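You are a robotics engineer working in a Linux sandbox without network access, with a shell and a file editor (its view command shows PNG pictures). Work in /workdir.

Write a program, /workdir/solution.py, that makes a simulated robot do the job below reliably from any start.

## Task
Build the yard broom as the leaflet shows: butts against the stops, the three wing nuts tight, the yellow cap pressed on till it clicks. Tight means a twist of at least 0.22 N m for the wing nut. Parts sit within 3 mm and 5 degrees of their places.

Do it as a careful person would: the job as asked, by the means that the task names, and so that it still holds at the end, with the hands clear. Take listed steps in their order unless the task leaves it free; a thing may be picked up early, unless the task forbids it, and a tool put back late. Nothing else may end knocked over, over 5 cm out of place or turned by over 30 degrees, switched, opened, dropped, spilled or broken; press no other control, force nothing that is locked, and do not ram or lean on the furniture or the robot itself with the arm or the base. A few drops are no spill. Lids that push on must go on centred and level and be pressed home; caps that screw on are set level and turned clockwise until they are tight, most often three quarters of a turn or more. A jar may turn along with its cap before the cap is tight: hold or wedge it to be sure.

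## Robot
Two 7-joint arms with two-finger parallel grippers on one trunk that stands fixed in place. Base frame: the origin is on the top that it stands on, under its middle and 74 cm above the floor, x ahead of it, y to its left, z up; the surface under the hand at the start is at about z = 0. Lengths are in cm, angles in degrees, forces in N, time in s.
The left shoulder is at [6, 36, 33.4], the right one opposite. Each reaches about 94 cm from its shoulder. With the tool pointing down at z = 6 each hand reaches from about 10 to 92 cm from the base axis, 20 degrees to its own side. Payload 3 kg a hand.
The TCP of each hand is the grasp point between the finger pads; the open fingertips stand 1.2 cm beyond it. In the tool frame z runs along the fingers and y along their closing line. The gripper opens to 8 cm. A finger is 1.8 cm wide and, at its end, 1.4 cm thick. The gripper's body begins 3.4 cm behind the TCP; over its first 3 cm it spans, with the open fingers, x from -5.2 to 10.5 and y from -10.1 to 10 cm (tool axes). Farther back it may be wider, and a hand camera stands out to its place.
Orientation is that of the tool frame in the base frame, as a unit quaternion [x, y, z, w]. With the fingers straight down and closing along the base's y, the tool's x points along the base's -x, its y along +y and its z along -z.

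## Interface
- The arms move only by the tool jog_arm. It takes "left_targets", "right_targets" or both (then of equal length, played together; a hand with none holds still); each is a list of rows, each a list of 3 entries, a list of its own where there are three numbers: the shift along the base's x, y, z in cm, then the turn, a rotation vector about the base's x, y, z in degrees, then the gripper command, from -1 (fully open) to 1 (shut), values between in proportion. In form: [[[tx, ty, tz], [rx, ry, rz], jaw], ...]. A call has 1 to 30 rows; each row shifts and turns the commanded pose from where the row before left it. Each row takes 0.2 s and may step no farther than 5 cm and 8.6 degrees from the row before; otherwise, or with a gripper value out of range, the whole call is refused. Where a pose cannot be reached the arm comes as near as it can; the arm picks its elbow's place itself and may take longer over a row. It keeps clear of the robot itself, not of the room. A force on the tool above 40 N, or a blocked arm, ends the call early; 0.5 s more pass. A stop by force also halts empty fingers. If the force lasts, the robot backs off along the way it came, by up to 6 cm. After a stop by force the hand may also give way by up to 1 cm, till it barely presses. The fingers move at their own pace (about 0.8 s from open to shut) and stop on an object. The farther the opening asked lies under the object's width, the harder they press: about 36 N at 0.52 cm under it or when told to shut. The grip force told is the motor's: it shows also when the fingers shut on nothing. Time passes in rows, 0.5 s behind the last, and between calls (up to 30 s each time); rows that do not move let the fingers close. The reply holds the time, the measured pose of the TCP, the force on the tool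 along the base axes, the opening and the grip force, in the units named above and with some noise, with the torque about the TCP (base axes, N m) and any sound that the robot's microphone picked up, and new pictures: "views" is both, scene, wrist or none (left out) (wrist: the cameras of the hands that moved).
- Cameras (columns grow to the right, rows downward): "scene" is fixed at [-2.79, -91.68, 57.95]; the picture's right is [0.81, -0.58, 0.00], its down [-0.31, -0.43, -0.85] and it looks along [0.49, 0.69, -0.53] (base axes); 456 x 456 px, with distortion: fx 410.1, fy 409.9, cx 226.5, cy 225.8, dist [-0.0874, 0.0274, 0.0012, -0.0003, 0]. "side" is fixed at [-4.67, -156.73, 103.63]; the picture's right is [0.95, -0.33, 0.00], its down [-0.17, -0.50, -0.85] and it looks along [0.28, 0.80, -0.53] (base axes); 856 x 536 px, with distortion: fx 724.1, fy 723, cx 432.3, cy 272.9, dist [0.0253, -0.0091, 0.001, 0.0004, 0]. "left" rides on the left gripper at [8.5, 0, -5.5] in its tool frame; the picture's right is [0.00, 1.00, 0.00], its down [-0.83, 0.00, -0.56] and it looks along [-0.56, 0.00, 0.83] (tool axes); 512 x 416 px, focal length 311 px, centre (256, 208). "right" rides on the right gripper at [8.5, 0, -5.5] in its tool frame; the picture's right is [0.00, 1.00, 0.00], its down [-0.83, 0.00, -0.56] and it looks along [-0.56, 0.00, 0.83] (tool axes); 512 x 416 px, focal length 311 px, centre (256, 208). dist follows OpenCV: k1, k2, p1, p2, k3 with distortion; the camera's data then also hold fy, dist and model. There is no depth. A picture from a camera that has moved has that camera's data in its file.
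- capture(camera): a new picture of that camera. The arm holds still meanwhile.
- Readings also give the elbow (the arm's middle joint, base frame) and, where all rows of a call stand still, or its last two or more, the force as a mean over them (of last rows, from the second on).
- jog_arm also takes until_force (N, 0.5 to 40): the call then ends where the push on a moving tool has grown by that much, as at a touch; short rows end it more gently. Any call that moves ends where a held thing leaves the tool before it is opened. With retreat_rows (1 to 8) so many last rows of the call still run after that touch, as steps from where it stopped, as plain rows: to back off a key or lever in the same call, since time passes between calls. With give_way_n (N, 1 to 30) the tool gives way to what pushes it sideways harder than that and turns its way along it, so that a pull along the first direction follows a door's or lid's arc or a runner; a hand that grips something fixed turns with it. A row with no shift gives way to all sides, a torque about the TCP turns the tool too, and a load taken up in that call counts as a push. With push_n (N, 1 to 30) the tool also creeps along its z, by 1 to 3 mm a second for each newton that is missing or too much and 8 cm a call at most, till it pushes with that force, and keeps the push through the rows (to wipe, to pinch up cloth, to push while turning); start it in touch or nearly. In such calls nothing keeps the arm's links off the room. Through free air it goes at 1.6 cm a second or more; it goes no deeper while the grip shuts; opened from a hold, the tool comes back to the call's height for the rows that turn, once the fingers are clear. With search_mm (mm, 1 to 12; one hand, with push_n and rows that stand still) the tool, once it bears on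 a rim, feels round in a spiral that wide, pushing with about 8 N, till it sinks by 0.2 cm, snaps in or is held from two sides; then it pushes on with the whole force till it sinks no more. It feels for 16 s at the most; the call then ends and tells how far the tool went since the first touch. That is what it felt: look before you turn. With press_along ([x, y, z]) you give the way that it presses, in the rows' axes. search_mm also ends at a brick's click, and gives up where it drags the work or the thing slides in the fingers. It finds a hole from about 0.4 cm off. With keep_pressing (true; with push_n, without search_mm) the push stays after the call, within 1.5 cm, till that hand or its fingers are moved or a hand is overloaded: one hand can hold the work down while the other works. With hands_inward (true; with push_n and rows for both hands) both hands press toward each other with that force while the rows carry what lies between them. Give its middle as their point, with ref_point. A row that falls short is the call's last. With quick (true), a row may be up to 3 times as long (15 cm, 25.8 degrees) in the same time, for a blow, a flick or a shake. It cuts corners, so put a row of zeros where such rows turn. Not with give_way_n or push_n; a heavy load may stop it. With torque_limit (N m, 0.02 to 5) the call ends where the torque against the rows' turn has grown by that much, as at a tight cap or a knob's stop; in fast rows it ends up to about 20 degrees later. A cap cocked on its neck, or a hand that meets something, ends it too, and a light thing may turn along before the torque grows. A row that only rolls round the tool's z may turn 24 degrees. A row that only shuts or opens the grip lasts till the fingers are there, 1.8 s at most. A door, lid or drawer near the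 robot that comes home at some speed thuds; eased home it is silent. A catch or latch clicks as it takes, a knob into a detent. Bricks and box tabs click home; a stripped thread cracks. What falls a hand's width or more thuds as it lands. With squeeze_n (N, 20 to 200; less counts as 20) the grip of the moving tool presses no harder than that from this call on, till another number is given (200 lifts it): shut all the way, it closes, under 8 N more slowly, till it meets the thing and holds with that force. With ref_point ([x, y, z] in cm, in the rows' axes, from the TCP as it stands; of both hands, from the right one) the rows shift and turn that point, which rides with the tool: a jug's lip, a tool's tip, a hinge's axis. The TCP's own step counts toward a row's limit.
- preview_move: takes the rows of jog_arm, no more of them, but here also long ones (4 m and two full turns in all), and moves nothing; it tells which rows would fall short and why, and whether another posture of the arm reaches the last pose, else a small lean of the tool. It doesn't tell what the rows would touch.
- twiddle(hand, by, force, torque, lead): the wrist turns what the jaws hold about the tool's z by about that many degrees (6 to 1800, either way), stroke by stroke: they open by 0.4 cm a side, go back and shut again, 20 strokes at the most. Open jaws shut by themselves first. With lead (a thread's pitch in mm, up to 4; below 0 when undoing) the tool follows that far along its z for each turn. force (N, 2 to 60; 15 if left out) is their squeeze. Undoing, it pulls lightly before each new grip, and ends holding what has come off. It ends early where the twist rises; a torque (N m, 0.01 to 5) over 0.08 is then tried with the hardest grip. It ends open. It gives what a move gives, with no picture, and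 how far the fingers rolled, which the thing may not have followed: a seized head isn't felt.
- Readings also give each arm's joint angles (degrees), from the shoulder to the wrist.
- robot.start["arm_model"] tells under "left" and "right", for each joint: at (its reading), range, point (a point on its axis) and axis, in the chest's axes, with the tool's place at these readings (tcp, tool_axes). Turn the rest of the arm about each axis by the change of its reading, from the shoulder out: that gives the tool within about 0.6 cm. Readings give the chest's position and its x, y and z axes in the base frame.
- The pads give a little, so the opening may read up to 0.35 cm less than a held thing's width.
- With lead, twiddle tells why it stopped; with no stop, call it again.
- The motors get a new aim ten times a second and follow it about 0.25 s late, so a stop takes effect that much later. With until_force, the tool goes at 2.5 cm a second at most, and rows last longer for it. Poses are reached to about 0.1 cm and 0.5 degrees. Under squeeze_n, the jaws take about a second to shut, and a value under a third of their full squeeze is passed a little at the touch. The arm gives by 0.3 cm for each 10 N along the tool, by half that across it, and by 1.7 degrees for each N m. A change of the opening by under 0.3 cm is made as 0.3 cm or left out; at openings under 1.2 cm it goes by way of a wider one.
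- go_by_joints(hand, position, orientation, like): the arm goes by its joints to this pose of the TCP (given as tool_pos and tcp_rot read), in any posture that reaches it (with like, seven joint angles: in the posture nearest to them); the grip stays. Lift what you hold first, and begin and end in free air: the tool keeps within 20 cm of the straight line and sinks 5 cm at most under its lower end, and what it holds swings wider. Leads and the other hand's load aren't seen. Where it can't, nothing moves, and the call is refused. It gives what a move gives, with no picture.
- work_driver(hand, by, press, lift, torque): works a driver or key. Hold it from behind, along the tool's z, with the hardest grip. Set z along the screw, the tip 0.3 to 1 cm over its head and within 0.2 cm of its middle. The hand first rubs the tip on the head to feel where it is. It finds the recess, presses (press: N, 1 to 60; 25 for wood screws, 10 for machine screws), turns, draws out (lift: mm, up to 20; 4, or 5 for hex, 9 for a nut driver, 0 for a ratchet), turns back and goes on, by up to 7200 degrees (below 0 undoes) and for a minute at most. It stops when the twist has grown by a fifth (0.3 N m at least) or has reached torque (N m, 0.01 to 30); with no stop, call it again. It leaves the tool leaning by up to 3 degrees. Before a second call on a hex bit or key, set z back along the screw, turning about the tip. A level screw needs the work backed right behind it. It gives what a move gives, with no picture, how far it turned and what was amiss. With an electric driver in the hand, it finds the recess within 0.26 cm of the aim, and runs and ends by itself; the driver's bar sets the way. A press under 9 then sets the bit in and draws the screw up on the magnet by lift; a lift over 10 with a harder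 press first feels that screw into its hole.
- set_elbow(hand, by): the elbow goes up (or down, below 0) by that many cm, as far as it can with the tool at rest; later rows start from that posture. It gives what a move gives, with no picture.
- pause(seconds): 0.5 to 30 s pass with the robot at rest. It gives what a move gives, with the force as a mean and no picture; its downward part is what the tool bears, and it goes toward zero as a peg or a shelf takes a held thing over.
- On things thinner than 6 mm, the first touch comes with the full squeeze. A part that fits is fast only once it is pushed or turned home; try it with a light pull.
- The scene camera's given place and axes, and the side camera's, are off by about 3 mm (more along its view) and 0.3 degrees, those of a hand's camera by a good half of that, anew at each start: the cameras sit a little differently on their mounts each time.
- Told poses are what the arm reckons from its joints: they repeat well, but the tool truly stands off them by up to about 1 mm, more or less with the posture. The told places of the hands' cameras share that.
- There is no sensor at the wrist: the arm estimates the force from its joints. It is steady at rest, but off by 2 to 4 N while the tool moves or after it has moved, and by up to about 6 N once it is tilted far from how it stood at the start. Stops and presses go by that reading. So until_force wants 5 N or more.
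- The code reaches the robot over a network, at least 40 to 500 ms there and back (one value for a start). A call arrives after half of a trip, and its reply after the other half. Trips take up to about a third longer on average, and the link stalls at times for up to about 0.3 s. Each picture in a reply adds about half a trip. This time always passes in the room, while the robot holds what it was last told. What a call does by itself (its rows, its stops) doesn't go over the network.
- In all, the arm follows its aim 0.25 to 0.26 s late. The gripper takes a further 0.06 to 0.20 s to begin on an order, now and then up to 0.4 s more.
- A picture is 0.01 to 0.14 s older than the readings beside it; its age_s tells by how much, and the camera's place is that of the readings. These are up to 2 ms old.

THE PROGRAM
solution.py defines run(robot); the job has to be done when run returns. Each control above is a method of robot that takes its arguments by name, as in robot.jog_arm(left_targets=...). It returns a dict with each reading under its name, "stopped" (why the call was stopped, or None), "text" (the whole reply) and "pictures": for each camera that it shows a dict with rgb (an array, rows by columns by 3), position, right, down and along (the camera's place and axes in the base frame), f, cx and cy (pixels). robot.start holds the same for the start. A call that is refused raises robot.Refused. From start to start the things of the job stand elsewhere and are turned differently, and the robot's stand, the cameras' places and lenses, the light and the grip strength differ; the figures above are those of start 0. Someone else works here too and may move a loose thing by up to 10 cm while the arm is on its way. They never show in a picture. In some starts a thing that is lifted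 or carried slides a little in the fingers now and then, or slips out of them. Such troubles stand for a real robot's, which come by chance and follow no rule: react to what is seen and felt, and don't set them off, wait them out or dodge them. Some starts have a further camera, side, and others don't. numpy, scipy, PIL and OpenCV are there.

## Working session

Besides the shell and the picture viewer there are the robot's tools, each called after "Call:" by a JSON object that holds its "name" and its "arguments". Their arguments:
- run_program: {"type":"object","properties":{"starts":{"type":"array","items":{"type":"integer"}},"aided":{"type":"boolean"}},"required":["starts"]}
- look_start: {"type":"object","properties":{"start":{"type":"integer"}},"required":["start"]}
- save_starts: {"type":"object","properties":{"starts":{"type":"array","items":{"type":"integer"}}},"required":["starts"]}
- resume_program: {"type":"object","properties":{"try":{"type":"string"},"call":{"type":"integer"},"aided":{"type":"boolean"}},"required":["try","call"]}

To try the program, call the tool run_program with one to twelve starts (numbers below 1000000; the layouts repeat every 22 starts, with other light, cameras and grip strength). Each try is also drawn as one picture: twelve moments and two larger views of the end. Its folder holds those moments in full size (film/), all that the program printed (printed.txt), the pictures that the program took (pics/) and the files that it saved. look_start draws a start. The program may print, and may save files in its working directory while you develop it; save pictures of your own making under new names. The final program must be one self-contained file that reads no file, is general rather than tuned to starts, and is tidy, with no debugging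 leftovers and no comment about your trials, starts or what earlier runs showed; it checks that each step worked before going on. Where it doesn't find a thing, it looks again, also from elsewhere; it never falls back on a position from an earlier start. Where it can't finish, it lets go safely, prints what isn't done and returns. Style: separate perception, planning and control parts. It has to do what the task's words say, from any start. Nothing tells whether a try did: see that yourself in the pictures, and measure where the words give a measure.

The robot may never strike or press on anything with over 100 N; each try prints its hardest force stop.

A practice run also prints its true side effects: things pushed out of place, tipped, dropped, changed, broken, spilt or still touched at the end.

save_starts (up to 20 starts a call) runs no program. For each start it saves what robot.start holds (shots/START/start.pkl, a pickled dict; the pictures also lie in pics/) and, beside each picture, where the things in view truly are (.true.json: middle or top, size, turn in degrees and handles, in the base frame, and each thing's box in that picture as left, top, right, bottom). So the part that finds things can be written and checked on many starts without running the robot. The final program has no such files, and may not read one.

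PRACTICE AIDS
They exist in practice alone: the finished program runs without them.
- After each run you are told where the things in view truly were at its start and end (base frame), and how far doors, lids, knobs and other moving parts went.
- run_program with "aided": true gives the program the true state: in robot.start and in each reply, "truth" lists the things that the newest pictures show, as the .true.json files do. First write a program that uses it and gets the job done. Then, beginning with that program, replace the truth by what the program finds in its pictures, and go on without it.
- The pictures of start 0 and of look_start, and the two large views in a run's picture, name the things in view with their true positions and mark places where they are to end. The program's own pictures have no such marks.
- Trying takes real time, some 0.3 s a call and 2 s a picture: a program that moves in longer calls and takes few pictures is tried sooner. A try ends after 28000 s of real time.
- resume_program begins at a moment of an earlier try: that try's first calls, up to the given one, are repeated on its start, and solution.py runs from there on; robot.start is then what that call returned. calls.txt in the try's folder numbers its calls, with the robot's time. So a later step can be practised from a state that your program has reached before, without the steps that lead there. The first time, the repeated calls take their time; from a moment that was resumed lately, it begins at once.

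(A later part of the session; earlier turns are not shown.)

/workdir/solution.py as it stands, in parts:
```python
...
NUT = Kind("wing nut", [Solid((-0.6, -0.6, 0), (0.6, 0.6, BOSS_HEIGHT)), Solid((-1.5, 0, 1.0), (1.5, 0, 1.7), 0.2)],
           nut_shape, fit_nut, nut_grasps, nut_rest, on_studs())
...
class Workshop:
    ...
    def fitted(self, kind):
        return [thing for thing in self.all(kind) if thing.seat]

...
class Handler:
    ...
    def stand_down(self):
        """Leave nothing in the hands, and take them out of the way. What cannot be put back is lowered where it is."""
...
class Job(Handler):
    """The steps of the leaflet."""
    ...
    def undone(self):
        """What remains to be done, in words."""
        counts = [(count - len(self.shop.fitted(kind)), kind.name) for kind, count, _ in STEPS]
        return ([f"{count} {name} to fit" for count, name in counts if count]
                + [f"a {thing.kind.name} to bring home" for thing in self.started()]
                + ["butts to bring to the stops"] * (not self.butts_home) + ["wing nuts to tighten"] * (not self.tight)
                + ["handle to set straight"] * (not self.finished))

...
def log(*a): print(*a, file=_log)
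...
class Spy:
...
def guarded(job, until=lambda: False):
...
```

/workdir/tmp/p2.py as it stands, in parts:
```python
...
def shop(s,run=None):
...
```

```bash
cd /workdir && cat src/p70*.py
```

```text
# ======================================================================================
# The job
# ======================================================================================

# Half turns that bring a started nut near its washer, and the twist (N m) that it is tightened with.
RUN_DOWN, TWIST = 10, 0.45
# The angle by which that twist swings the handle in the head.
TWIST_SWING = 0.3
# The widest gap that may be left between a butt and its stop.
MOST_GAP = 0.18
# The pushes that are tried in turn on a part that is not yet home.
PRESSES = (22, 30, 38)


class Job(Handler):
    """The steps of the leaflet."""

    def __init__(self, robot):
        super().__init__(robot)
        self.butts_home = self.clamped = self.tight = self.finished = False
        self.clampings = 0

    def take_stock(self):
        """Find the fixtures and all the parts."""
        shop, views = self.shop, []
        left, right = (hand.tool.p[1] for hand in self.hands)
        for shift in (0, -5, 4):
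            views += self.survey(survey_tour(left, right, shift))
            trays, leaflets, bundles = find_trays(views), find_leaflets(views), find_bundles(views)
            if trays and leaflets and len(bundles) > 4:
                break
        else:
            raise Trouble("the work place is not to be recognised")
        shop.furnish(trays[0], leaflets[0], find_wall(views, trays[0].p[1] + 35),
                     np.median([pose(BUNDLE_LENGTH * EX)[1] for pose in bundles]))
        shop.parts += [Thing(WASHER, trays[0] @ Pose(rest)) for rest in WASHERS_ON_TRAY]
        for kind, count, _ in sorted(STEPS, key=lambda step: step[0] is NUT):
            for pose in itertools.islice(self.sightings(kind, views, []), count - len(shop.all(kind))):
                shop.parts.append(Thing(kind, pose))
            while len(shop.all(kind)) < count:
                shop.parts.append(Thing(kind, next(self.search(kind, trays[0].p))))
        log(*[f'stock {t.kind.name} {fp(t.pose)}\n' for t in shop.parts + shop.fixtures])
        dump_shop(shop)
        shop.choose_site()

    def place_shell(self, way):
        self.transfer(way)
        shell = way.thing
        off = self.shop.site.inv() @ shell.pose
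        if np.linalg.norm(off.p) > 1.0 or abs(off.yaw) > 3.0:
            raise Trouble("the shell is not where the broom is to be built")
        shell.seat = way.seat
        self.shop.set_site(shell.pose)

    def butt_gaps(self, hand=None):
        """How far each bundle in the shell is from its stop. One that a look from right above misses counts as lost."""
        gaps = dict.fromkeys(self.shop.fitted(BUNDLE))

        def measure(point, height):
            view = self.look_down(point, height, hand)
            self.sight_broom(view)
            gaps.update({bundle: butt_gap(bundle.pose, view) for bundle, gap in gaps.items() if gap is None})
            log('SEATS', [None if o is None else round(float(o), 2) for o in gaps.values()])

        measure(np.mean([bundle.pose(2.5 * EX) for bundle in gaps], axis=0), 22)
        for bundle in gaps:
            if gaps[bundle] is None:
                measure(bundle.pose(4 * EX), 19)
                bundle.lost = gaps[bundle] is None
        if None in gaps.values():
            raise Trouble("a bundle does not lie in its groove")
        return list(gaps.values())

    def lay_bundle(self, way):
        """Drop a bundle into its groove, a little short of the stop; the fingers stay above its neighbours."""
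        hand = self.take(way)
        release = way.target @ Pose((0.5, 0, 0.95), turn(-3 * EY))
        self.bring(hand, raised(hand.placing(release), 5))
        self.check_load(hand)
        hand.move(raised(hand.placing(release), 1.5))
        hand.settle(raised(hand.placing(release), 1.5))
        hand.sink(hand.placing(release)[2], step=0.5)
        self.leave(hand, way, hand.width + 0.9)
        self.butts_home = False
        self.butt_gaps(hand)

    def leave(self, hand, way, opening):
        """Let a thing go in its seat."""
        hand.open(opening)
        way.thing.seat, way.thing.pose = way.seat, self.shop.site @ way.seat
        hand.withdraw()

    def close_gaps(self):
        """Slide the shell under the bundles till all the butts are against the stops."""
        shop, shell, hand = self.shop, self.shop.one(SHELL), None
        for _ in range(3):
            gap = max(self.butt_gaps(hand))
            if gap < 0.15:
                self.butts_home = True
                return
            picks = shop.picks(shell, shell.pose, without=[thing for thing in shop.parts if thing.seat])
            if not picks:
                break
            arm, grasp = min(picks, key=lambda pick: pick[1].cost)
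            hand = self.hand(arm)
            self.seize(hand, shell, grasp)
            start = hand.tool.p
            hand.feel(-(gap + 0.3) * shell.pose.R[:, 0], 15, 0.2)
            hand.open(grasp.opening)
            shop.set_site(shell.pose.shifted((hand.tool.p - start) * (1, 1, 0)))
            hand.withdraw()
        raise Trouble("the butts do not come up to the stops")

    def thread(self, way):
        """Put the bar, the handle or the cover on its studs."""
        shop, thing, seat, hand = self.shop, way.thing, way.seat, self.hand(way.arm)
        studs = {BAR.name: STUDS[:2], HANDLE.name: STUDS[2:], COVER.name: STUDS}[thing.kind.name]
        rise = STUD_TOP - lowest(moved(seat, balls(thing.kind.solids)))
        holes = seat.inv()(studs + (STUD_TOP - rise) * EZ)
        hand.opening = 8.0
        self.bring(hand, raised(way.arm.stance(way.target @ way.grasp.tool), rise + 4))
        self.sight_broom(hand.look())
        self.take(way)

        def over(height):
            return hand.placing((shop.site @ seat).shifted(height * EZ))

        self.bring(hand, over(rise + 2.0))
        self.check_load(hand)
        for _ in range(4):
            hand.move(over(rise + 0.5))
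            self.check_load(hand)
            hand.settle(over(rise + 0.35), 0.045, hand.held(holes))
            if not hand.sink(over(rise - 1.0)[2], step=0.15) and self.check_load(hand) < 1.5:
                break
            hand.move(raised(hand.stance, 2.0))
        else:
            raise Trouble(f"the {thing.kind.name} does not go on its studs")
        hand.sink(over(0)[2], step=0.2)
        log('seated', (shop.site.inv() @ thing.pose).p)
        self.leave(hand, way, hand.width + 1.0)
        if not self.refit(thing, hand.look()) or not lies_at(thing.kind, thing.pose, shop.site @ seat):
            thing.seat, thing.lost = None, True
            raise Trouble(f"the {thing.kind.name} does not sit on its studs")
        log('off', fp((shop.site @ seat).inv() @ thing.pose))
        thing.pose = shop.site @ seat

    def sight_stud(self, hand, seat, yaw):
        """Where a stud stands, as this hand sees it from straight above, and that view. Its washer marks it best."""
        shop = self.shop
        stances = [backed(np.r_[shop.site(seat.p)[:2], STUD_TOP, yaw + spin, 0, 0], 6.0, -6.3)
                   for spin in (0, -45, 45, -90, -135, -180)]
        self.bring_to_any(hand, sorted(stances, key=lambda stance: (max(0.5 - hand.arm.ease(stance), 0),
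                                                                    shop.was_refused(hand.arm, stance),
                                                                    bool(hand.load and shop.over_fan(stance[:3])))))
        view = hand.look()
        self.sight_broom(view)
        ringed = all(np.linalg.norm(free.p - seat.p) > 1.0 for free in shop.free_seats(WASHER))
        point = shop.site(seat.p) if ringed else np.r_[shop.site(seat.p)[:2], STUD_TOP]
        fit = fit_from_above(ring_shape if ringed else stud_shape, point, view)
        log('stud', fit.pose.p - point, round(fit.share, 2), round(fit.ends, 2))
        return (fit.pose.p if fit.share > 0.55 else point)[:2], view

    def start_on_stud(self, way, yaw):
        """Take a washer or a nut, and slip it over the end of its stud."""
        hand, underside = self.take(way), way.thing.kind.solids[0].low[2]
        for attempt in range(4):
            spot, _ = self.sight_stud(hand, way.seat, yaw)

            def over(height):
                axes = turn(wrap(yaw - hand.stance[3]) * EZ) @ rests_level(0)(hand.load.pose).R
                return hand.placing(Pose((*spot, STUD_TOP - underside + height), axes))

            hand.move(raised(over(1.0), 2.0), over(1.0))
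            self.check_load(hand)
            hand.settle(over(0.3), 0.04, [hand.held.p])
            hand.sink(over(-0.9)[2], 7.0, 0.1)
            if hand.tool.p[2] > over(-0.5)[2]:
                hand.jog([hand.row()] * 2, push_n=5, **({"search_mm": 3} if attempt else {}))
            log('depth', hand.tool.p[2] - over(0)[2])
            if hand.tool.p[2] < over(-0.5)[2]:
                return hand
            hand.move(raised(hand.stance, 1.5))
        raise Trouble(f"the {way.thing.kind.name} does not go on its stud")

    def fit_washer(self, way):
        hand, washer = self.start_on_stud(way, way.arm.stance(way.target @ way.grasp.tool)[3]), way.thing
        self.leave(hand, way, way.grasp.opening)
        fit = fit_from_above(ring_shape, washer.pose.p, hand.look())
        log('ring', fit.pose.p - washer.pose.p, fit.share)
        if fit.share < 0.45 or np.linalg.norm(fit.pose.p - washer.pose.p) > 0.6:
            washer.lost = True
            raise Trouble("the washer does not lie on its stud")

    def grip_nut(self, hand, nut, stance):
        """Shut the fingers on the boss of a nut that is on its stud."""
        hand.move(stance)
        hand.settle(stance, 0.08)
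        hand.shut()
        if not hand.grips(2 * BOSS_RADIUS):
            nut.lost = hand.width < 2 * BOSS_RADIUS
            raise Trouble("the fingers missed the wing nut on its stud")

    def come_to_nut(self, hand, nut, sense=CLOCKWISE):
        """Look how a nut stands on its stud, and take it with room for a stroke; tell the stance for that."""
        middle, hand.opening = hand.arm.mid_yaw(nut.pose.p), WING_CLEARANCE
        spot, view = self.sight_stud(hand, nut.seat, middle + 45)
        start = middle - 60 * sense
        yaw = start + wrap(wing_yaw((*spot, nut.seat.p[2]), view) - start, 180)
        stance = np.r_[spot, nut.seat.p[2] + NUT_GRIP, yaw, 0, 0]
        self.travel(hand, raised(stance, LIFT + 1), [stance])
        self.grip_nut(hand, nut, stance)
        return stance

    def take_anew(self, hand, nut, stance, angle=180.0):
        """Let the nut go, turn the hand by this angle, and take the nut again."""
        hand.opening, hand.load = WING_CLEARANCE, None
        hand.jog([hand.row()] + [hand.row(spin=angle / 8 * EZ)] * 8)
        self.grip_nut(hand, nut, np.r_[stance[:3], hand.stance[3], 0, 0])

    def fit_nut(self, way):
        hand, nut = self.start_on_stud(way, way.arm.mid_yaw(way.target.p) + 90), way.thing
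        nut.seat = way.seat
        log('nut starts at', nut.pose.p[2])
        self.run_down(hand, nut, np.r_[nut.pose.p[:2], nut.seat.p[2] + NUT_GRIP])

    def resume_nut(self, nut):
        hand = self.hand((self.shop.turners(nut.seat) or self.shop.team()[1:])[0])
        self.run_down(hand, nut, self.come_to_nut(hand, nut))

    def run_down(self, hand, nut, stance):
        """Run the nut in the fingers down till just over its washer. Tight before the others are down, it would tip the cover.

        The twist that is felt wavers, so a nut counts as down early only if it resists twice in a row.
        """
        stops = 0
        while not nut.home:
            stopped = hand.stroke(15, **({"torque_limit": 0.35} if nut.half_turns else {"push_n": 5})) and nut.half_turns > 0
            stops, nut.half_turns = (stops + 1, nut.half_turns) if stopped else (0, nut.half_turns + 1)
            nut.home = stops == 2 or nut.half_turns >= RUN_DOWN
            if not nut.home:
                self.take_anew(hand, nut, stance, 0.0 if stopped else 180.0)
        hand.open(WING_CLEARANCE)
        nut.pose = self.shop.site @ nut.seat
        hand.withdraw()

    def hold_broom(self, kind):
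        """Take hold of the broom by its cover, its handle or its grip; tell the hand."""
        arm, grasp = self.shop.steadying(kind)
        self.seize(self.hand(arm), self.shop.one(kind), grasp)
        if kind is COVER:
            self.shop.set_site(rests_level(0)(self.shop.one(COVER).pose))
        self.together = True
        return self.hand(arm)

    def slide(self, hand, sites, step):
        """Slide the broom, which this hand has by the cover, through these poses of its shell; tell whether it got there."""
        held = hand.tool.inv() @ rests_level(0)(self.shop.one(COVER).pose)
        hand.jog(hand.rows([hand.arm.stance(site @ held.inv()) for site in sites], step, 2.5 * step)[:30], until_force=20)
        arrived = not hand.stopped
        self.shop.set_site(rests_level(0)(hand.tool @ held))
        self.free_hands()
        return arrived

    def slide_back(self, way):
        """Slide the broom along the table to where it was to be built."""
        shop, hand = self.shop, self.hand(way.arm)
        self.seize(hand, way.thing, way.grasp)
        if not self.slide(hand, [shop.planned], 1.0):
            shop.planned = shop.site

    def follow_holder(self, hand):
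        """The hand that holds the head gives way to the pushes of this one, and the broom goes with it."""
        holder = self.other(hand)
        before = holder.tool.p
        holder.read(max(hand.reply, holder.reply, key=lambda reply: reply["clock"]))
        self.shop.set_site(self.shop.site.shifted((holder.tool.p - before) * (1, 1, 0)))

    def straighten(self, aim=0.0):
        """The handle has play in its channel: swing it to this angle with the head. Tell whether it is near that.

        The arms give, the more so once the handle is clamped, so each push is sized by what the last has brought about.
        """
        shop, off, swing_by = self.shop, 0.0, 0.0
        for attempt in range(6):
            view = self.look_down(shop.site(9 * EX), 34)
            self.sight_broom(view)
            before, off = off, handle_swing(shop.site, view) - aim
            log('ASKEW', off + aim)
            shop.swing_handle(off + aim)
            if abs(off) < 0.35 or attempt == 5:
                return abs(off) < 0.5
            if before * off < 0:
                swing_by *= off / (before - off)
            else:
                swing_by = 0.8 * off + (swing_by - before + off) * bool(attempt)
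            self.hold_broom(COVER)
            hand = self.hold_broom(GRIP if shop.fitted(GRIP) else HANDLE)
            lever = (hand.tool.p - shop.site(STUDS[2])) * (1, 1, 0)
            hand.push(np.cross(EZ, lever) * -np.radians(swing_by), 15, 0.15)
            hand.jog([hand.row()] * 2)
            self.free_hands()

    def widest_gap(self):
        """How far the bundle that is farthest from its stop lies from it, now that the cover hides the butts."""
        gaps = dict.fromkeys(self.shop.fitted(BUNDLE))
        for x, height in ((-12, 34), (-9, 28), (-16, 28)):
            view = self.look_down(self.shop.site(x * EX), height)
            self.sight_broom(view)
            gaps.update({bundle: tie_gap(bundle.pose, view) for bundle, gap in gaps.items() if gap is None})
            log('TIES', [None if o is None else round(float(o), 2) for o in gaps.values()], view.n)
            if None not in gaps.values():
                break
        return max((gap for gap in gaps.values() if gap is not None), default=0.0)

    def butt_up(self):
        """Running the nuts down has rocked the head. Turn it against their twist, and push it up to the butts again."""
        for angle in (2.0, 0.0):
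            hand = self.hold_broom(COVER)
            turned = self.shop.site @ Pose.flat(KNOB_X, 0, 0, angle) @ Pose(-KNOB_X * EX)
            self.slide(hand, [turned, turned @ Pose(-1.0 * EX)], 0.2)
            if self.widest_gap() < 0.03:
                return

    def straddle(self):
        """Stand the fingers of one hand either side of the handle, lest the broom turn with a nut; tell the other hand."""
        self.straighten(-TWIST_SWING)
        arm, grasp = self.shop.straddling()
        self.reach_for(self.hand(arm), self.shop.one(HANDLE), grasp)
        self.together = True
        return self.other(self.hand(arm))

    def turn_tight(self, hand, nut):
        """Turn a nut till it resists; tell how far the hand turned for that."""
        stance = self.come_to_nut(hand, nut)
        nut.tight = True
        for strokes in range(2 * RUN_DOWN):
            if hand.stroke(7, torque_limit=TWIST):
                break
            self.take_anew(hand, nut, stance)
        else:
            raise Trouble("a wing nut does not grow tight")
        log('tight after', strokes, stance[3] - hand.stance[3], hand.moment, hand.width, fp(self.shop.site))
        turned = stance[3] - hand.stance[3] + 180 * strokes
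        hand.open(WING_CLEARANCE)
        hand.withdraw()
        return turned

    def slacken(self, hand, nut):
        """Undo a nut till it is clear of its washer."""
        stance = self.come_to_nut(hand, nut, -CLOCKWISE)
        hand.stroke(7, -CLOCKWISE)
        for _ in range(2):
            self.take_anew(hand, nut, stance, -180.0)
            hand.stroke(15, -CLOCKWISE)
        nut.tight = False
        hand.open(WING_CLEARANCE)
        hand.withdraw()

    def nuts_in_turn(self):
        """First the nut whose twist swings the stops toward the butts, then the other on the bar, then that on the handle."""
        return sorted(self.shop.fitted(NUT), key=lambda nut: (nut.seat.p[0] > 0, -nut.seat.p[1]))

    def clamp_bundles(self):
        """Tighten the two nuts on the bar. If a butt has left its stop meanwhile, slacken them for another try."""
        nuts = self.nuts_in_turn()[:2]
        if not any(nut.tight for nut in nuts):
            self.butt_up()
        hand = self.straddle()
        for nut in nuts:
            self.turn_tight(hand, nut)
        self.free_hands()
        gap, self.clampings = self.widest_gap(), self.clampings + 1
        self.clamped = gap < MOST_GAP or self.clampings == 3
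        if not self.clamped:
            hand = self.straddle()
            for nut in nuts:
                self.slacken(hand, nut)
            self.free_hands()
        elif gap >= MOST_GAP:
            print(f"A butt stays {10 * gap:.0f} mm off its stop.")

    def tighten(self):
        """Tighten the nut on the handle, then go round all three till none gives.

        The fingers slip round a tight nut by some 35 degrees, till they meet its wings.
        """
        hand, nuts = self.straddle(), self.nuts_in_turn()
        self.turn_tight(hand, nuts[2])
        for _ in range(4):
            if max([self.turn_tight(hand, nut) for nut in nuts]) < 70:
                self.tight = True
                return self.free_hands()
        raise Trouble("the wing nuts do not stay tight")

    def sight_spigot(self, views):
        """Correct the handle's pose from views of its end; tell whether they show it."""
        handle = self.shop.one(HANDLE)
        fit = fit_spigot(handle.pose, views)
        log('spigot', fp(handle.pose @ Pose(HANDLE_LENGTH * EX)), '->', fp(fit.pose @ Pose(HANDLE_LENGTH * EX)), round(fit.share, 2), round(fit.ends, 2), 'in head', fp(self.shop.site.inv() @ fit.pose))
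        if fit.share > 0.47:
            self.shop.correct(handle, fit.pose)
        return fit.share > 0.47

    def before_spigot(self, hand, distance, height=0.0, aside=0.0):
        """The stance that holds the load in line with the handle, its mouth this far from the handle's end."""
        handle = self.shop.one(HANDLE).pose
        axes = tool_pose((0, 0, 0), handle.yaw).R @ hand.held.R
        axes = swing(axes[:, 0], handle.R[:, 0]) @ axes
        return hand.placing(Pose(handle((HANDLE_LENGTH + distance, aside, 0)) + height * EZ, axes))

    def line_up(self, hand, height):
        """Look at the handle's end from two sides, and bring the mouth of the load just before it."""
        self.follow_holder(hand)
        hand.move(self.before_spigot(hand, 1.2, 4.0))
        for distance, rise in ((0.0, 4.0), (-0.8, 5.5), (1.0, 5.5)):
            views = []
            for aside in (-2.0, 2.0):
                hand.move(self.before_spigot(hand, distance, rise, aside))
                views.append(hand.look())
            if self.sight_spigot(views):
                break
        else:
            raise Trouble("the end of the handle does not show")
        self.check_load(hand)
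        hand.move(self.before_spigot(hand, 1.0, 3.5))
        hand.settle(self.before_spigot(hand, 0.7, 0.6), 0.06, [hand.held.p])
        hand.sink(self.before_spigot(hand, 0.7, height)[2], step=0.15)

    def start_on_handle(self, hand):
        """Slip the mouth of the load over the handle's end. Where it butts, twist it, or try higher and lower."""
        handle = self.shop.one(HANDLE)
        for height in (0, 0.13, -0.13, 0.26, -0.26, 0, 0.4, -0.4):
            self.line_up(hand, height)
            inward, hand.clicked = -handle.pose.R[:, 0], False
            hand.feel((1.2 - self.depth(hand)) * inward, 8.0, 0.1)
            log('started', height, self.depth(hand), handle.pose.inv()(hand.load.pose.p), hand.force)
            if self.depth(hand) < 0.9:
                hand.jog([hand.row(spin=angle * inward) for angle in (4, -4, -4, 4) * 2], push_n=7, press_along=inward.tolist())
                log('twisted', self.depth(hand), handle.pose.inv()(hand.load.pose.p), hand.force)
            if self.depth(hand) > 0.9:
                return
            hand.move(hand.stance + np.r_[-2.0 * inward, 0, 0, 0])
        raise Trouble(f"the {hand.load.kind.name} does not go on the handle")

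    def depth(self, hand):
        """How far the mouth of the load has gone past the handle's end."""
        self.follow_holder(hand)
        return HANDLE_LENGTH - self.shop.one(HANDLE).pose.inv()(hand.load.pose.p)[0]

    def push_on(self, way):
        """Push the grip or the cap onto the handle while the other hand holds the head."""
        thing, hand = way.thing, self.take(way)
        self.bring(hand, self.before_spigot(hand, 1.2, 4.0))
        self.together = True
        self.hold_broom(COVER)
        self.start_on_handle(hand)
        inward, length = -self.shop.one(HANDLE).pose.R[:, 0], HANDLE_LENGTH - along_handle(thing.kind)
        left = length - self.depth(hand)
        thing.seat = way.seat
        goal = hand.tool.p + left * inward
        hand.feel((left + 0.2) * inward, 10, 0.45)
        if thing.kind is GRIP:
            hand.push(((goal - hand.tool.p) @ inward + 1.0) * inward, 20, 0.15)
        log('pushed', (goal - hand.tool.p) @ inward, hand.force, hand.reply.get('heard'))
        hand.open(way.grasp.opening)
        hand.withdraw()
        self.press_home(hand, thing)

    def way_to_go(self, hand, thing):
        """How far the grip or the cap is from home."""
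        handle, home = self.shop.one(HANDLE), along_handle(thing.kind)
        self.follow_holder(hand)
        if thing.kind is GRIP:
            view = self.look_down(handle.pose(28 * EX), 22, hand)
            self.sight_spigot([view])
            mouth = (home + grip_gap(handle.pose, view)) * EX
        else:
            fit = fit_cap(handle.pose, self.look_down(handle.pose(31 * EX), 20, hand))
            log('on handle', fp(fit.pose), round(fit.share, 2), round(fit.ends, 2))
            mouth = handle.pose.inv()(fit.pose.p) if fit.share > 0.4 else (HANDLE_LENGTH + 1) * EX
        log('to go', thing.kind.name, mouth - home * EX)
        if not self.shop.seat_on_handle(thing.kind, handle.pose @ Pose(mouth)):
            thing.seat, thing.lost = None, True
            raise Trouble(f"the {thing.kind.name} is not on the handle")
        self.shop.correct(thing, handle.pose @ Pose(mouth))
        return mouth[0] - home

    def press_home(self, hand, thing):
        """Press the grip till it is seen to be home, the cap till it clicks; ever harder, the other hand holding the head."""
        if not self.together:
            self.hold_broom(COVER)
        for force in (*PRESSES, None):
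            left = self.way_to_go(hand, thing)
            if thing.kind is CAP and not (force or hand.clicked) and left < 0.5:
                print("The cap is pressed home as hard as can be, but no click was heard.")
                hand.clicked = True
            thing.home = left < 0.25 if thing.kind is GRIP else hand.clicked
            if thing.home:
                return self.free_hands()
            if force:
                (self.press_grip if thing.kind is GRIP else self.press_cap)(hand, thing, left, force)
        raise Trouble(f"the {thing.kind.name} does not go home")

    def press_grip(self, hand, grip, left, force):
        self.seize(hand, grip, grip_grasps(grip.pose)[0])
        hand.push(-(left + force / 15) * grip.pose.R[:, 0], force, 0.45)
        hand.open(hand.width + 1.5)
        hand.withdraw()

    def press_cap(self, hand, cap, left, force):
        """The cap would slide in the fingers, so the shut fingers push on its loop. Both arms give under the push."""
        hand.opening, inward = 0.0, -cap.pose.R[:, 0] * (1, 1, 0)
        start = hand.arm.stance(tool_pose((*cap.pose((CAP_LENGTH + 1.5) * EX)[:2], FINGERTIP + 0.6), cap.pose.yaw))
        self.travel(hand, raised(start, LIFT + 1), [start])
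        hand.settle(raised(start, LIFT), 0.1)
        if hand.sink(start[2], 8.0, 0.5):
            raise Trouble("the fingers met something behind the cap")
        hand.push((left + 0.7 + force / 14) * inward, force, 0.1)
        log('pressed', force, hand.tool.p - start[:3], hand.force, hand.reply.get('heard'))
        hand.move(start)
        hand.withdraw()

    def finish(self):
        if not self.straighten():
            print("The handle stays a little out of line with the head.")
        self.finished = True

    def advance(self):
        """Do the next thing that the job calls for."""
        shop = self.shop
        if not shop.site:
            return self.take_stock()
        if not shop.loose(BUNDLE) and not self.butts_home:
            return self.close_gaps()
        way = shop.way_back(1.5 if self.tight and shop.loose(GRIP) else 6.0)
        if way:
            return self.slide_back(way)
        for thing in self.started():
            return self.resume_nut(thing) if thing.kind is NUT else self.press_home(self.hand(shop.team()[0]), thing)
        if not shop.loose(NUT) and not self.tight:
            return self.tighten() if self.clamped else self.clamp_bundles()
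        if not shop.loose(CAP):
            return self.finish()
        way = shop.next_move()
        log('NEXT', way.thing.kind.name, way.arm.side, 'IN' if way.seat else 'aside' if way.grasp.opening else 'DRAG', way.arm.stance(way.thing.pose @ way.grasp.tool), way.arm.stance(way.target @ way.grasp.tool), fp(way.target))
        fit = {SHELL.name: self.place_shell, BUNDLE.name: self.lay_bundle, WASHER.name: self.fit_washer,
               NUT.name: self.fit_nut, GRIP.name: self.push_on, CAP.name: self.push_on}.get(way.thing.kind.name, self.thread)
        return fit(way) if way.seat else self.transfer(way)

    def recover(self, thorough):
        """Whatever went wrong may have jolted the bundles, so they are checked anew while they show."""
        super().recover(thorough)
        shop = self.shop
        if not shop.fitted(BAR) and shop.site and not shop.in_the_way(moved(shop.site, balls(HEAD_ROOM.solids)), 0.0):
            self.butts_home = False

    def started(self):
        """The parts that are on the broom but have yet to be brought home."""
        return [thing for kind in (NUT, GRIP, CAP) for thing in self.shop.fitted(kind) if not thing.home]

    def progress(self):
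        steps = (bool(self.shop.site), self.butts_home, self.clamped, self.tight)
        return sum(steps) + sum(bool(thing.seat) + thing.home for thing in self.shop.parts)

    def undone(self):
        """What remains to be done, in words."""
        counts = [(count - len(self.shop.fitted(kind)), kind.name) for kind, count, _ in STEPS]
        return ([f"{count} {name} to fit" for count, name in counts if count]
                + [f"a {thing.kind.name} to bring home" for thing in self.started()]
                + ["butts to bring to the stops"] * (not self.butts_home) + ["wing nuts to tighten"] * (not self.tight)
                + ["handle to set straight"] * (not self.finished))

    def work(self):
        """Go on till the job is done, setting things right after each trouble. Give up where nothing comes of that."""
        best, steps, troubles, troubled = 0, 0, 0, False
        while self.undone():
            try:
                if troubled:
                    self.recover(troubles == 4)
                troubled = False
                self.advance()
            except (Trouble, self.robot.Refused) as trouble:
                log('TROUBLE', trouble); traceback.print_exc(file=_log)
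                print(f"Trouble: {trouble}.")
                troubled, troubles = True, troubles + 1
                if troubles >= MOST_TROUBLES:
                    raise Trouble(str(trouble))
            steps += 1
            if self.progress() > best:
                best, steps, troubles = self.progress(), 0, 0
                self.shop.refused.clear()
                checkpoint(self)
            elif steps > MOST_MOVES / 2:
                raise Trouble("moving things about leads nowhere")


def run(robot):
    job = Job(robot)
    try:
        job.work()
    except Trouble as trouble:
        print(f"Stopped: {trouble}.")
    job.stand_down()
    print(f"Not done: {', '.join(job.undone())}." if job.undone() else "The broom is built.")
```

```bash
cd /workdir && cat dev/hooks.py; cat tmp/p4.py; cat tmp/p4.txt; cat build.py
```

```text
# ---------------- dev hooks (not in the final program) ----------------
import sys, pickle, time, os, traceback
np.set_printoptions(precision=2, suppress=True, linewidth=220)
_log = open('log.txt', 'w', buffering=1)
_out, _t0 = sys.stdout, time.time()
def log(*a): print(*a, file=_log)
def fp(p): return f'({p.p[0]:.2f},{p.p[1]:.2f},{p.p[2]:.2f} y{p.yaw:.1f} t{np.degrees(np.arcsin(np.clip(p.R[2,0],-1,1))):.1f},{np.degrees(np.arcsin(np.clip(p.R[2,1],-1,1))):.1f})'
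def swivel(r, h):
    sh = np.array([6, 36 if h == 'left' else -36, 33.4]); z = Rotation.from_quat(r[h + '_tcp_rot']).as_matrix()[:, 2]
    hub = np.array(r[h + '_tool_pos']) - 20.7 * z - sh
    return float(np.cross(EZ, unit(hub * (1, 1, 0))) @ (np.array(r[h + '_elbow']) - sh))
class Spy:
    def __init__(s, robot, n0=0): s.r = robot; s.n = n0; s.start = robot.start; s.Refused = robot.Refused
    def __getattr__(s, name):
        f = getattr(s.r, name)
        def call(**kw):
            r = f(**kw); s.n += 1; s.last = r
            hs = [h for h in ('left', 'right') if h + '_targets' in kw or kw.get('hand') == h]
            opts = {k: v for k, v in kw.items() if not k.endswith('_targets')}
            if name == 'preview_move':
                short = [r.get(h + ' hand would fall short') for h in hs]
                if any(short): log(f'  #{s.n} preview', hs, str(short)[:160])
                return r
            t = ''
            for h in hs:
                q = Rotation.from_matrix(Rotation.from_quat(r[h + '_tcp_rot']).as_matrix() * (-1, 1, -1)).as_euler('ZYX', degrees=True) * (1, -1, 1)
                t += f" {h[0].upper()}{len(kw.get(h + '_targets', []))} {np.array(r[h + '_tool_pos'])} {np.round(q, 1)} F{np.array(r[h + '_wrist_force'])} Mz{r[h + '_moment'][2]} w{r[h + '_width']} e{swivel(r, h):.0f}"
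            extra = {k: v for k, v in r.items() if not k.startswith(('left', 'right', 'chest')) and k not in ('text', 'clock', 'pictures', 'stopped', 'truth')}
            log(f"  #{s.n} {r['clock']:.1f}{'' if name == 'jog_arm' else ' ' + name}{t}", opts or '', r['stopped'] or '', extra or '')
            return r
        return call
_views = []
_look = Hand.look
def _spy_look(self):
    v = _look(self); v.n = self.robot.n
    P = dict(self.reply['pictures'][self.side]); P['rgb'] = np.asarray(P['rgb'], np.uint8)
    P.update(hand=self.side, width=self.width, offset=(self.camera.offset.p, self.camera.offset.R), gains=self.camera.gains, truth=self.reply.get('truth'))
    if SAVE_VIEWS: pickle.dump(P, open(f'v{v.n:04d}.pkl', 'wb'))
    return v
SAVE_VIEWS = True
Hand.look = _spy_look
KINDS = {k.name: k for k in list(globals().values()) if isinstance(k, Kind)}
class _P(pickle.Pickler):
    def persistent_id(s, o):
        if isinstance(o, Kind): return ('kind', o.name)
        if isinstance(o, Spy): return ('robot',)
        if isinstance(o, type) and o.__name__ in globals() and globals()[o.__name__] is o and o.__module__ == Pose.__module__: return ('class', o.__name__)
def save_state(job, name):
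    rep = {h: h.reply for h in job.hands}
    for h in job.hands: h.reply = None
    _P(open(f'ck_{name}.pkl', 'wb')).dump(job)
    for h in job.hands: h.reply = rep[h]
    log(f'== checkpoint {name} at call {job.hands[0].robot.n}')
    open('ck.txt', 'a').write(f'{name} {job.hands[0].robot.n}\n')
def load_state(robot, run, name):
    n = [int(l.split()[1]) for l in open(f'/workdir/runs/{run}/ck.txt') if l.split()[0] == name][-1]
    spy = Spy(robot, n)
    class U(pickle.Unpickler):
        def persistent_load(s, pid): return KINDS[pid[1]] if pid[0] == 'kind' else spy if pid[0] == 'robot' else globals()[pid[1]]
    job = U(open(f'/workdir/runs/{run}/ck_{name}.pkl', 'rb')).load()
    for h in job.hands: h.read(robot.start)
    return job
_survey = Handler.survey
def _spy_survey(self, tour):
    pics = []; _pic = Hand.picture
    def pic(h):
        P = _pic(h); Q = dict(P); Q['rgb'] = np.asarray(Q['rgb'], np.uint8); Q.update(hand=h.side, width=h.width); pics.append(Q); return P
    Hand.picture = pic
    try: return _survey(self, tour)
    finally:
        Hand.picture = _pic
        k0 = len([f for f in os.listdir('.') if f.startswith('sv')])
        for k, Q in enumerate(pics): pickle.dump(Q, open(f'sv{k0 + k}.pkl', 'wb'))
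Handler.survey = _spy_survey
def dump_shop(w, name='shop.pkl'):
    pickle.dump(([(t.kind.name, t.pose.p, t.pose.R) for t in w.parts], [(t.kind.name, t.pose.p, t.pose.R) for t in w.fixtures]), open(name, 'wb'))
def checkpoint(job):
    save_state(job, f'p{job.progress():g}'); log('cpu', round(time.process_time()), 'wall', round((time.time() - _t0) / 60))
class Pause(BaseException): pass
def guarded(job, until=lambda: False):
    advance = Job.advance
    def limited(self):
        if until(): raise Pause()
        return advance(self)
    Job.advance = limited
    try: job.work(); print('done')
    except Pause: print('paused')
    except Exception:
        traceback.print_exc(file=_log); print('FAILED', traceback.format_exc()[-250:]); save_state(job, 'fail')
import sys; sys.path.insert(0,'/workdir/tmp')
from p2 import *
L=[]
prog.log=lambda *a:L.append(a)
for s in sys.argv[1:]:
    w=shop(int(s),sorted(glob.glob(f'/workdir/runs/0[45]?_start{s}/shop.pkl'))[-1]); t=time.time(); print('start',s,'layout',int(s)%22,end=' ')
    try:
        w.choose_site(); tried=[a[3] if isinstance(a[3],float) else str(a[3])[4:16] for a in L if a[0]=='site']; L.clear(); w.room_for_two()
        print('  ->',prog.fp(w.site),'site',w.site_costs(w.site.R[None],w.site.p[None]).round(1),[x if isinstance(x,str) else round(float(x),1) for x in tried],round(time.time()-t),flush=True)
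    except Trouble as e: print('  FAIL',e,[(a[1],str(a[3])) for a in L if a[0]=='site'],round(time.time()-t),flush=True)
    L.clear()
start 99 layout 11   -> (32,-12,-70) site [-6.2] ['e is no room', 0.8, 0.8, 2.0] 37
import glob,sys,re
parts=sorted(glob.glob('/workdir/src/p*.py'))
code=''.join(open(p).read() for p in parts)
open('/workdir/dev/prog.py','w').write(code)
final=sys.argv[1:]==['final']
if final:
    code=''.join(l for l in code.splitlines(True) if not re.match(r'\s*(log|dump_shop|checkpoint)\(',l))
    open('/workdir/solution.py','w').write(code)
elif len(sys.argv)>1:
    open('/workdir/solution.py','w').write(code+open('/workdir/dev/hooks.py').read()+''.join(open(f'/workdir/dev/{a}').read() for a in sys.argv[1:] if a!='dbg'))
import dis,builtins
def names(c):
    yield from (i.argval for i in dis.get_instructions(c) if i.opname in('LOAD_GLOBAL',))
    for k in c.co_consts:
        if hasattr(k,'co_code'): yield from names(k)
g={}; exec(compile(code,'prog','exec'),g)
used=set(names(compile(code,'prog','exec')))
miss=used-set(g)-set(dir(builtins))-({'log','fp','traceback','_log','dump_shop','checkpoint','sys'} if not final else set())
if miss: print('UNDEFINED',miss)
attrs=set(re.findall(r'(?:self|shop|hand|arm|view|top)\.([a-z_]+)\(',code)); defs=set(re.findall(r'def ([a-z_]+)\(',code))
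if attrs-defs-{'pose','held','tool','site','eye','planned'}: print('ATTR?',attrs-defs-{'pose','held','tool','site','eye','planned'})
```

```bash
cd /workdir && cat src/p50*.py
```

```text
# ======================================================================================
# Control
# ======================================================================================

CLOCKWISE = -1


class Hand:
    """One arm with its gripper and its camera. It keeps the last readings and knows its load."""

    def __init__(self, robot, arm):
        self.robot, self.arm, self.side = robot, arm, arm.side
        self.camera = Camera()
        self.bias = np.zeros(3)
        self.opening = 8.0
        self.load = self.held = self.seen = self.grasp = self.source = self.missed = None
        self.clicked = False
        self.read(robot.start)

    def read(self, reply):
        mine = {key[len(self.side) + 1:]: value for key, value in reply.items() if key.startswith(self.side)}
        self.tool = Pose(mine["tool_pos"] + self.bias, Rotation.from_quat(mine["tcp_rot"]).as_matrix())
        self.width, self.force, self.moment = mine["width"], np.array(mine["wrist_force"]), np.array(mine["moment"])
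        self.stopped, self.reply = reply["stopped"], reply
        self.clicked |= any(sound in str(reply.get("heard")) for sound in ("click", "snap"))
        if self.load:
            self.load.pose = self.tool @ self.held

    @property
    def stance(self):
        return self.arm.stance(self.tool)

    def path(self, stances, step=4.5, angle=8.0):
        """The stances, a row apart, that lead from where the tool is through these."""
        path = [self.stance]
        for stance in stances:
            path.extend(between(path[-1], stance, step, angle))
        return path[1:]

    def rows(self, stances, step=4.9, angle=8.5):
        poses = [stance_pose(stance) for stance in [self.stance, *self.path(stances, step, angle)]]
        return [self.row(b.p - a.p, turn_vector(b.R @ a.R.T)) for a, b in zip(poses, poses[1:])]

    def row(self, shift=(0, 0, 0), spin=(0, 0, 0)):
        return [[float(x) for x in shift], [float(x) for x in spin], float(np.clip(1 - self.opening / 4, -1, 1))]

    def jog(self, rows, **options):
        self.read(self.robot.jog_arm(**{self.side + "_targets": rows}, **options))
        if self.load and "left the tool" in str(self.stopped):
            raise Trouble(f"the {self.load.kind.name} slipped out of the fingers")

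    def reaches(self, stances):
        """Ask the robot whether the arm gets through these stances."""
        reply = self.robot.preview_move(**{self.side + "_targets": self.rows(stances, 40.0, 40.0)[:30]})
        return not reply.get(self.side + " hand would fall short")

    def square(self):
        """The elbow drifts sideways as the arm moves about; bring it back while the tool stays."""
        joints, elbow = self.reply[self.side + "_joint angles"], self.reply[self.side + "_elbow"]
        drifted = abs(joints[2]) > (3 if elbow[1] > self.arm.wall - 19 else 22)
        if drifted and self.tool.p[2] > 7.0 and self.arm.ease(self.stance) > -1.0:
            with contextlib.suppress(self.robot.Refused):
                self.read(self.robot.go_by_joints(
                    hand=self.side, position=self.reply[self.side + "_tool_pos"],
                    orientation=self.reply[self.side + "_tcp_rot"],
                    like=[float(angle) for angle in self.arm.squared(self.stance, joints)]))

    def move(self, *stances, step=4.5):
        """Go a short way through free air."""
        self.jog(self.rows(stances, step)[:30])
        if self.stopped or np.linalg.norm(stances[-1][:3] - self.tool.p) > 1.0:
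            self.missed = None if self.stopped else stances[-1]
            raise Trouble(f"the {self.side} arm was held up: {self.stopped or 'out of reach'}")

    def follow(self, route, step):
        """Go a long way; beside a wall in short legs, so that the elbow cannot drift into it."""
        path, size = self.path(route, step), 3 if self.arm.cramped else 26
        for first in range(0, len(path), size):
            self.square()
            self.move(*path[first:first + size], step=4.9)
        self.square()

    def settle(self, stance, within=0.12, points=((0, 0, 0),)):
        """Bring these points of the tool right over their places at a stance.

        The joints stick in small steps, so the tool is lifted a little and comes down anew till it is there.
        """
        goal = stance_pose(stance)
        for attempt in range(16):
            if np.linalg.norm((goal(points) - self.tool(points)) * (1, 1, 0.3), axis=1).max() < within + 0.003 * attempt:
                return
            self.jog([self.row(goal.p - self.tool.p + 0.8 * EZ, turn_vector(goal.R @ self.tool.R.T)), self.row()]
                     + [self.row(-drop * EZ) for drop in (0.4, 0.25, 0.15)])

    def push(self, shift, force, step):
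        """Shift the tool slowly, and at last more slowly, till it pushes with this force; tell whether it came to that."""
        length = np.linalg.norm(shift)
        slow = min(length, 0.6)
        counts = (int(np.clip(np.ceil((length - slow) / step), 0, 24)), int(np.clip(np.ceil(slow / min(step, 0.15)), 1, 6)))
        self.jog([self.row(unit(shift) * part / count) for part, count in zip((length - slow, slow), counts)
                  for _ in range(count)], until_force=force)
        return bool(self.stopped)

    def feel(self, shift, force=6.0, step=0.3):
        """Shift the tool till something is met; tell whether it was. The force reading wavers, so a touch must repeat."""
        goal, met = self.tool.p + shift, np.inf
        for _ in range(4):
            left = (goal - self.tool.p) @ unit(shift)
            if not self.push(left * unit(shift), force, step if met == np.inf else 0.15):
                return False
            left = (goal - self.tool.p) @ unit(shift)
            if left < 0.15 or met - left < 0.15:
                break
            met = left
        return True

    def sink(self, height, force=6.0, step=0.3):
        return self.feel((height - self.tool.p[2]) * EZ, force, step)

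    def stroke(self, step, sense=CLOCKWISE, **options):
        """Turn the upright tool about itself, as far as the wrist goes with ease; tell whether it was stopped."""
        angle = max(90 + sense * (self.arm.mid_yaw(self.tool.p) - self.stance[3]), step)
        count = min(int(np.ceil(angle / step - 0.1)), 30)
        self.jog([self.row(spin=sense * angle / count * EZ)] * count, **options)
        return bool(self.stopped)

    def open(self, opening):
        self.opening, self.load = opening, None
        self.jog([self.row()])

    def shut(self):
        self.opening = 0.0
        self.jog([self.row()])

    def hold(self, thing, held):
        self.load, self.held = thing, held
        thing.pose = self.tool @ held

    def placing(self, pose):
        """The stance that puts the load at this pose."""
        return self.arm.stance(pose @ self.held.inv())

    def grips(self, width):
        return -0.55 < self.width - width < 0.35

    def withdraw(self):
        """Straight up from among the things, then back along the tool as far as the arm goes."""
        up = raised(self.stance, LIFT)
        self.jog(self.rows([up, backed(up, HOVER - LIFT)], 2.5))
        if self.stopped:
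            raise Trouble(f"the {self.side} arm was held up: {self.stopped}")

    def picture(self):
        self.jog([self.row()], views="wrist")
        return self.reply["pictures"][self.side]

    def look(self):
        """Take a picture, and from now on count the tool's place as that picture does."""
        view = View(self.picture(), self.camera, self.width)
        self.bias += view.tool.p - self.tool.p
        self.read(self.reply)
        return view
```

```bash
cd /workdir && pkill -f dev/fuzz.py; cat > dev/full.py <<'EOF'
_run = run
def run(robot):
    job, t0 = Job(Spy(robot)), time.time()
    if int(abs(robot.start['right_tool_pos'][0]) * 100) % 4 == 0:
        _gap = Job.widest_gap
        def forced(self):
            gap = _gap(self)
            if self.clampings == 0 and any(n.tight for n in self.shop.fitted(NUT)):
                log('FORCED redo; gap was', gap); return 1.0
            return gap
        Job.widest_gap = forced
    guarded(job, until=lambda: time.time() - t0 > 60 * 175)
    try: job.stand_down()
    except Exception: traceback.print_exc(file=_log); print('STAND DOWN FAILED')
    if job.undone(): print(job.undone())
    log('END', job.undone(), 'cpu', round(time.process_time()), 'wall min', round((time.time() - t0) / 60))
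EOF
python3 build.py full.py; python3 -m py_compile solution.py && echo ok; for s in 105 107 109 110 116 119 121 124 125 126 127 128 129 130 131 132 133 134 135 140 142; do echo -n "$s:L$((s%22)) "; done; echo; ls shots | tr '\n' ' '
```

```text
ok
105:L17 107:L19 109:L21 110:L0 116:L6 119:L9 121:L11 124:L14 125:L15 126:L16 127:L17 128:L18 129:L19 130:L20 131:L21 132:L0 133:L1 134:L2 135:L3 140:L8 142:L10 
0 1 10 11 12 13 14 15 16 17 18 19 2 20 21 22 23 3 4 5 6 7 8 9 
```

```bash
cd /workdir; sed -n 1,200p src/p30*.py | grep -n "def tie_gap" -A32
```

```text
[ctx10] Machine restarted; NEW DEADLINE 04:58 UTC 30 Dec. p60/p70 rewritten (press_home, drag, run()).
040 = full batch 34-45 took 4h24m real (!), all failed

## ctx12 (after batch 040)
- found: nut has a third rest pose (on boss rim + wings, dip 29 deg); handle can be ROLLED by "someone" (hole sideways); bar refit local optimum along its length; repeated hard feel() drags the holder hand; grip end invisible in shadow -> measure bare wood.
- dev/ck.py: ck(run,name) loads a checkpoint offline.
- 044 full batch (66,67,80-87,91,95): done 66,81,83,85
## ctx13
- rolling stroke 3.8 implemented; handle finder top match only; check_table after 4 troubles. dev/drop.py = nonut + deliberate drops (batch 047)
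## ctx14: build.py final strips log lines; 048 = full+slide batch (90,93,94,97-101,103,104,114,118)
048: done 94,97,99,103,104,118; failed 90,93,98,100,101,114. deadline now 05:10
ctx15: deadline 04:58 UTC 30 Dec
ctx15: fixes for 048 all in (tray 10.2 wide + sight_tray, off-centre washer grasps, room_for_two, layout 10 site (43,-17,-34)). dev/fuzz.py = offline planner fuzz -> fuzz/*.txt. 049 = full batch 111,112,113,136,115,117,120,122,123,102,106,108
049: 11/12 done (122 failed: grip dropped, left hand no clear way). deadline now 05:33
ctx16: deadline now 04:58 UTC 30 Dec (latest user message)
```

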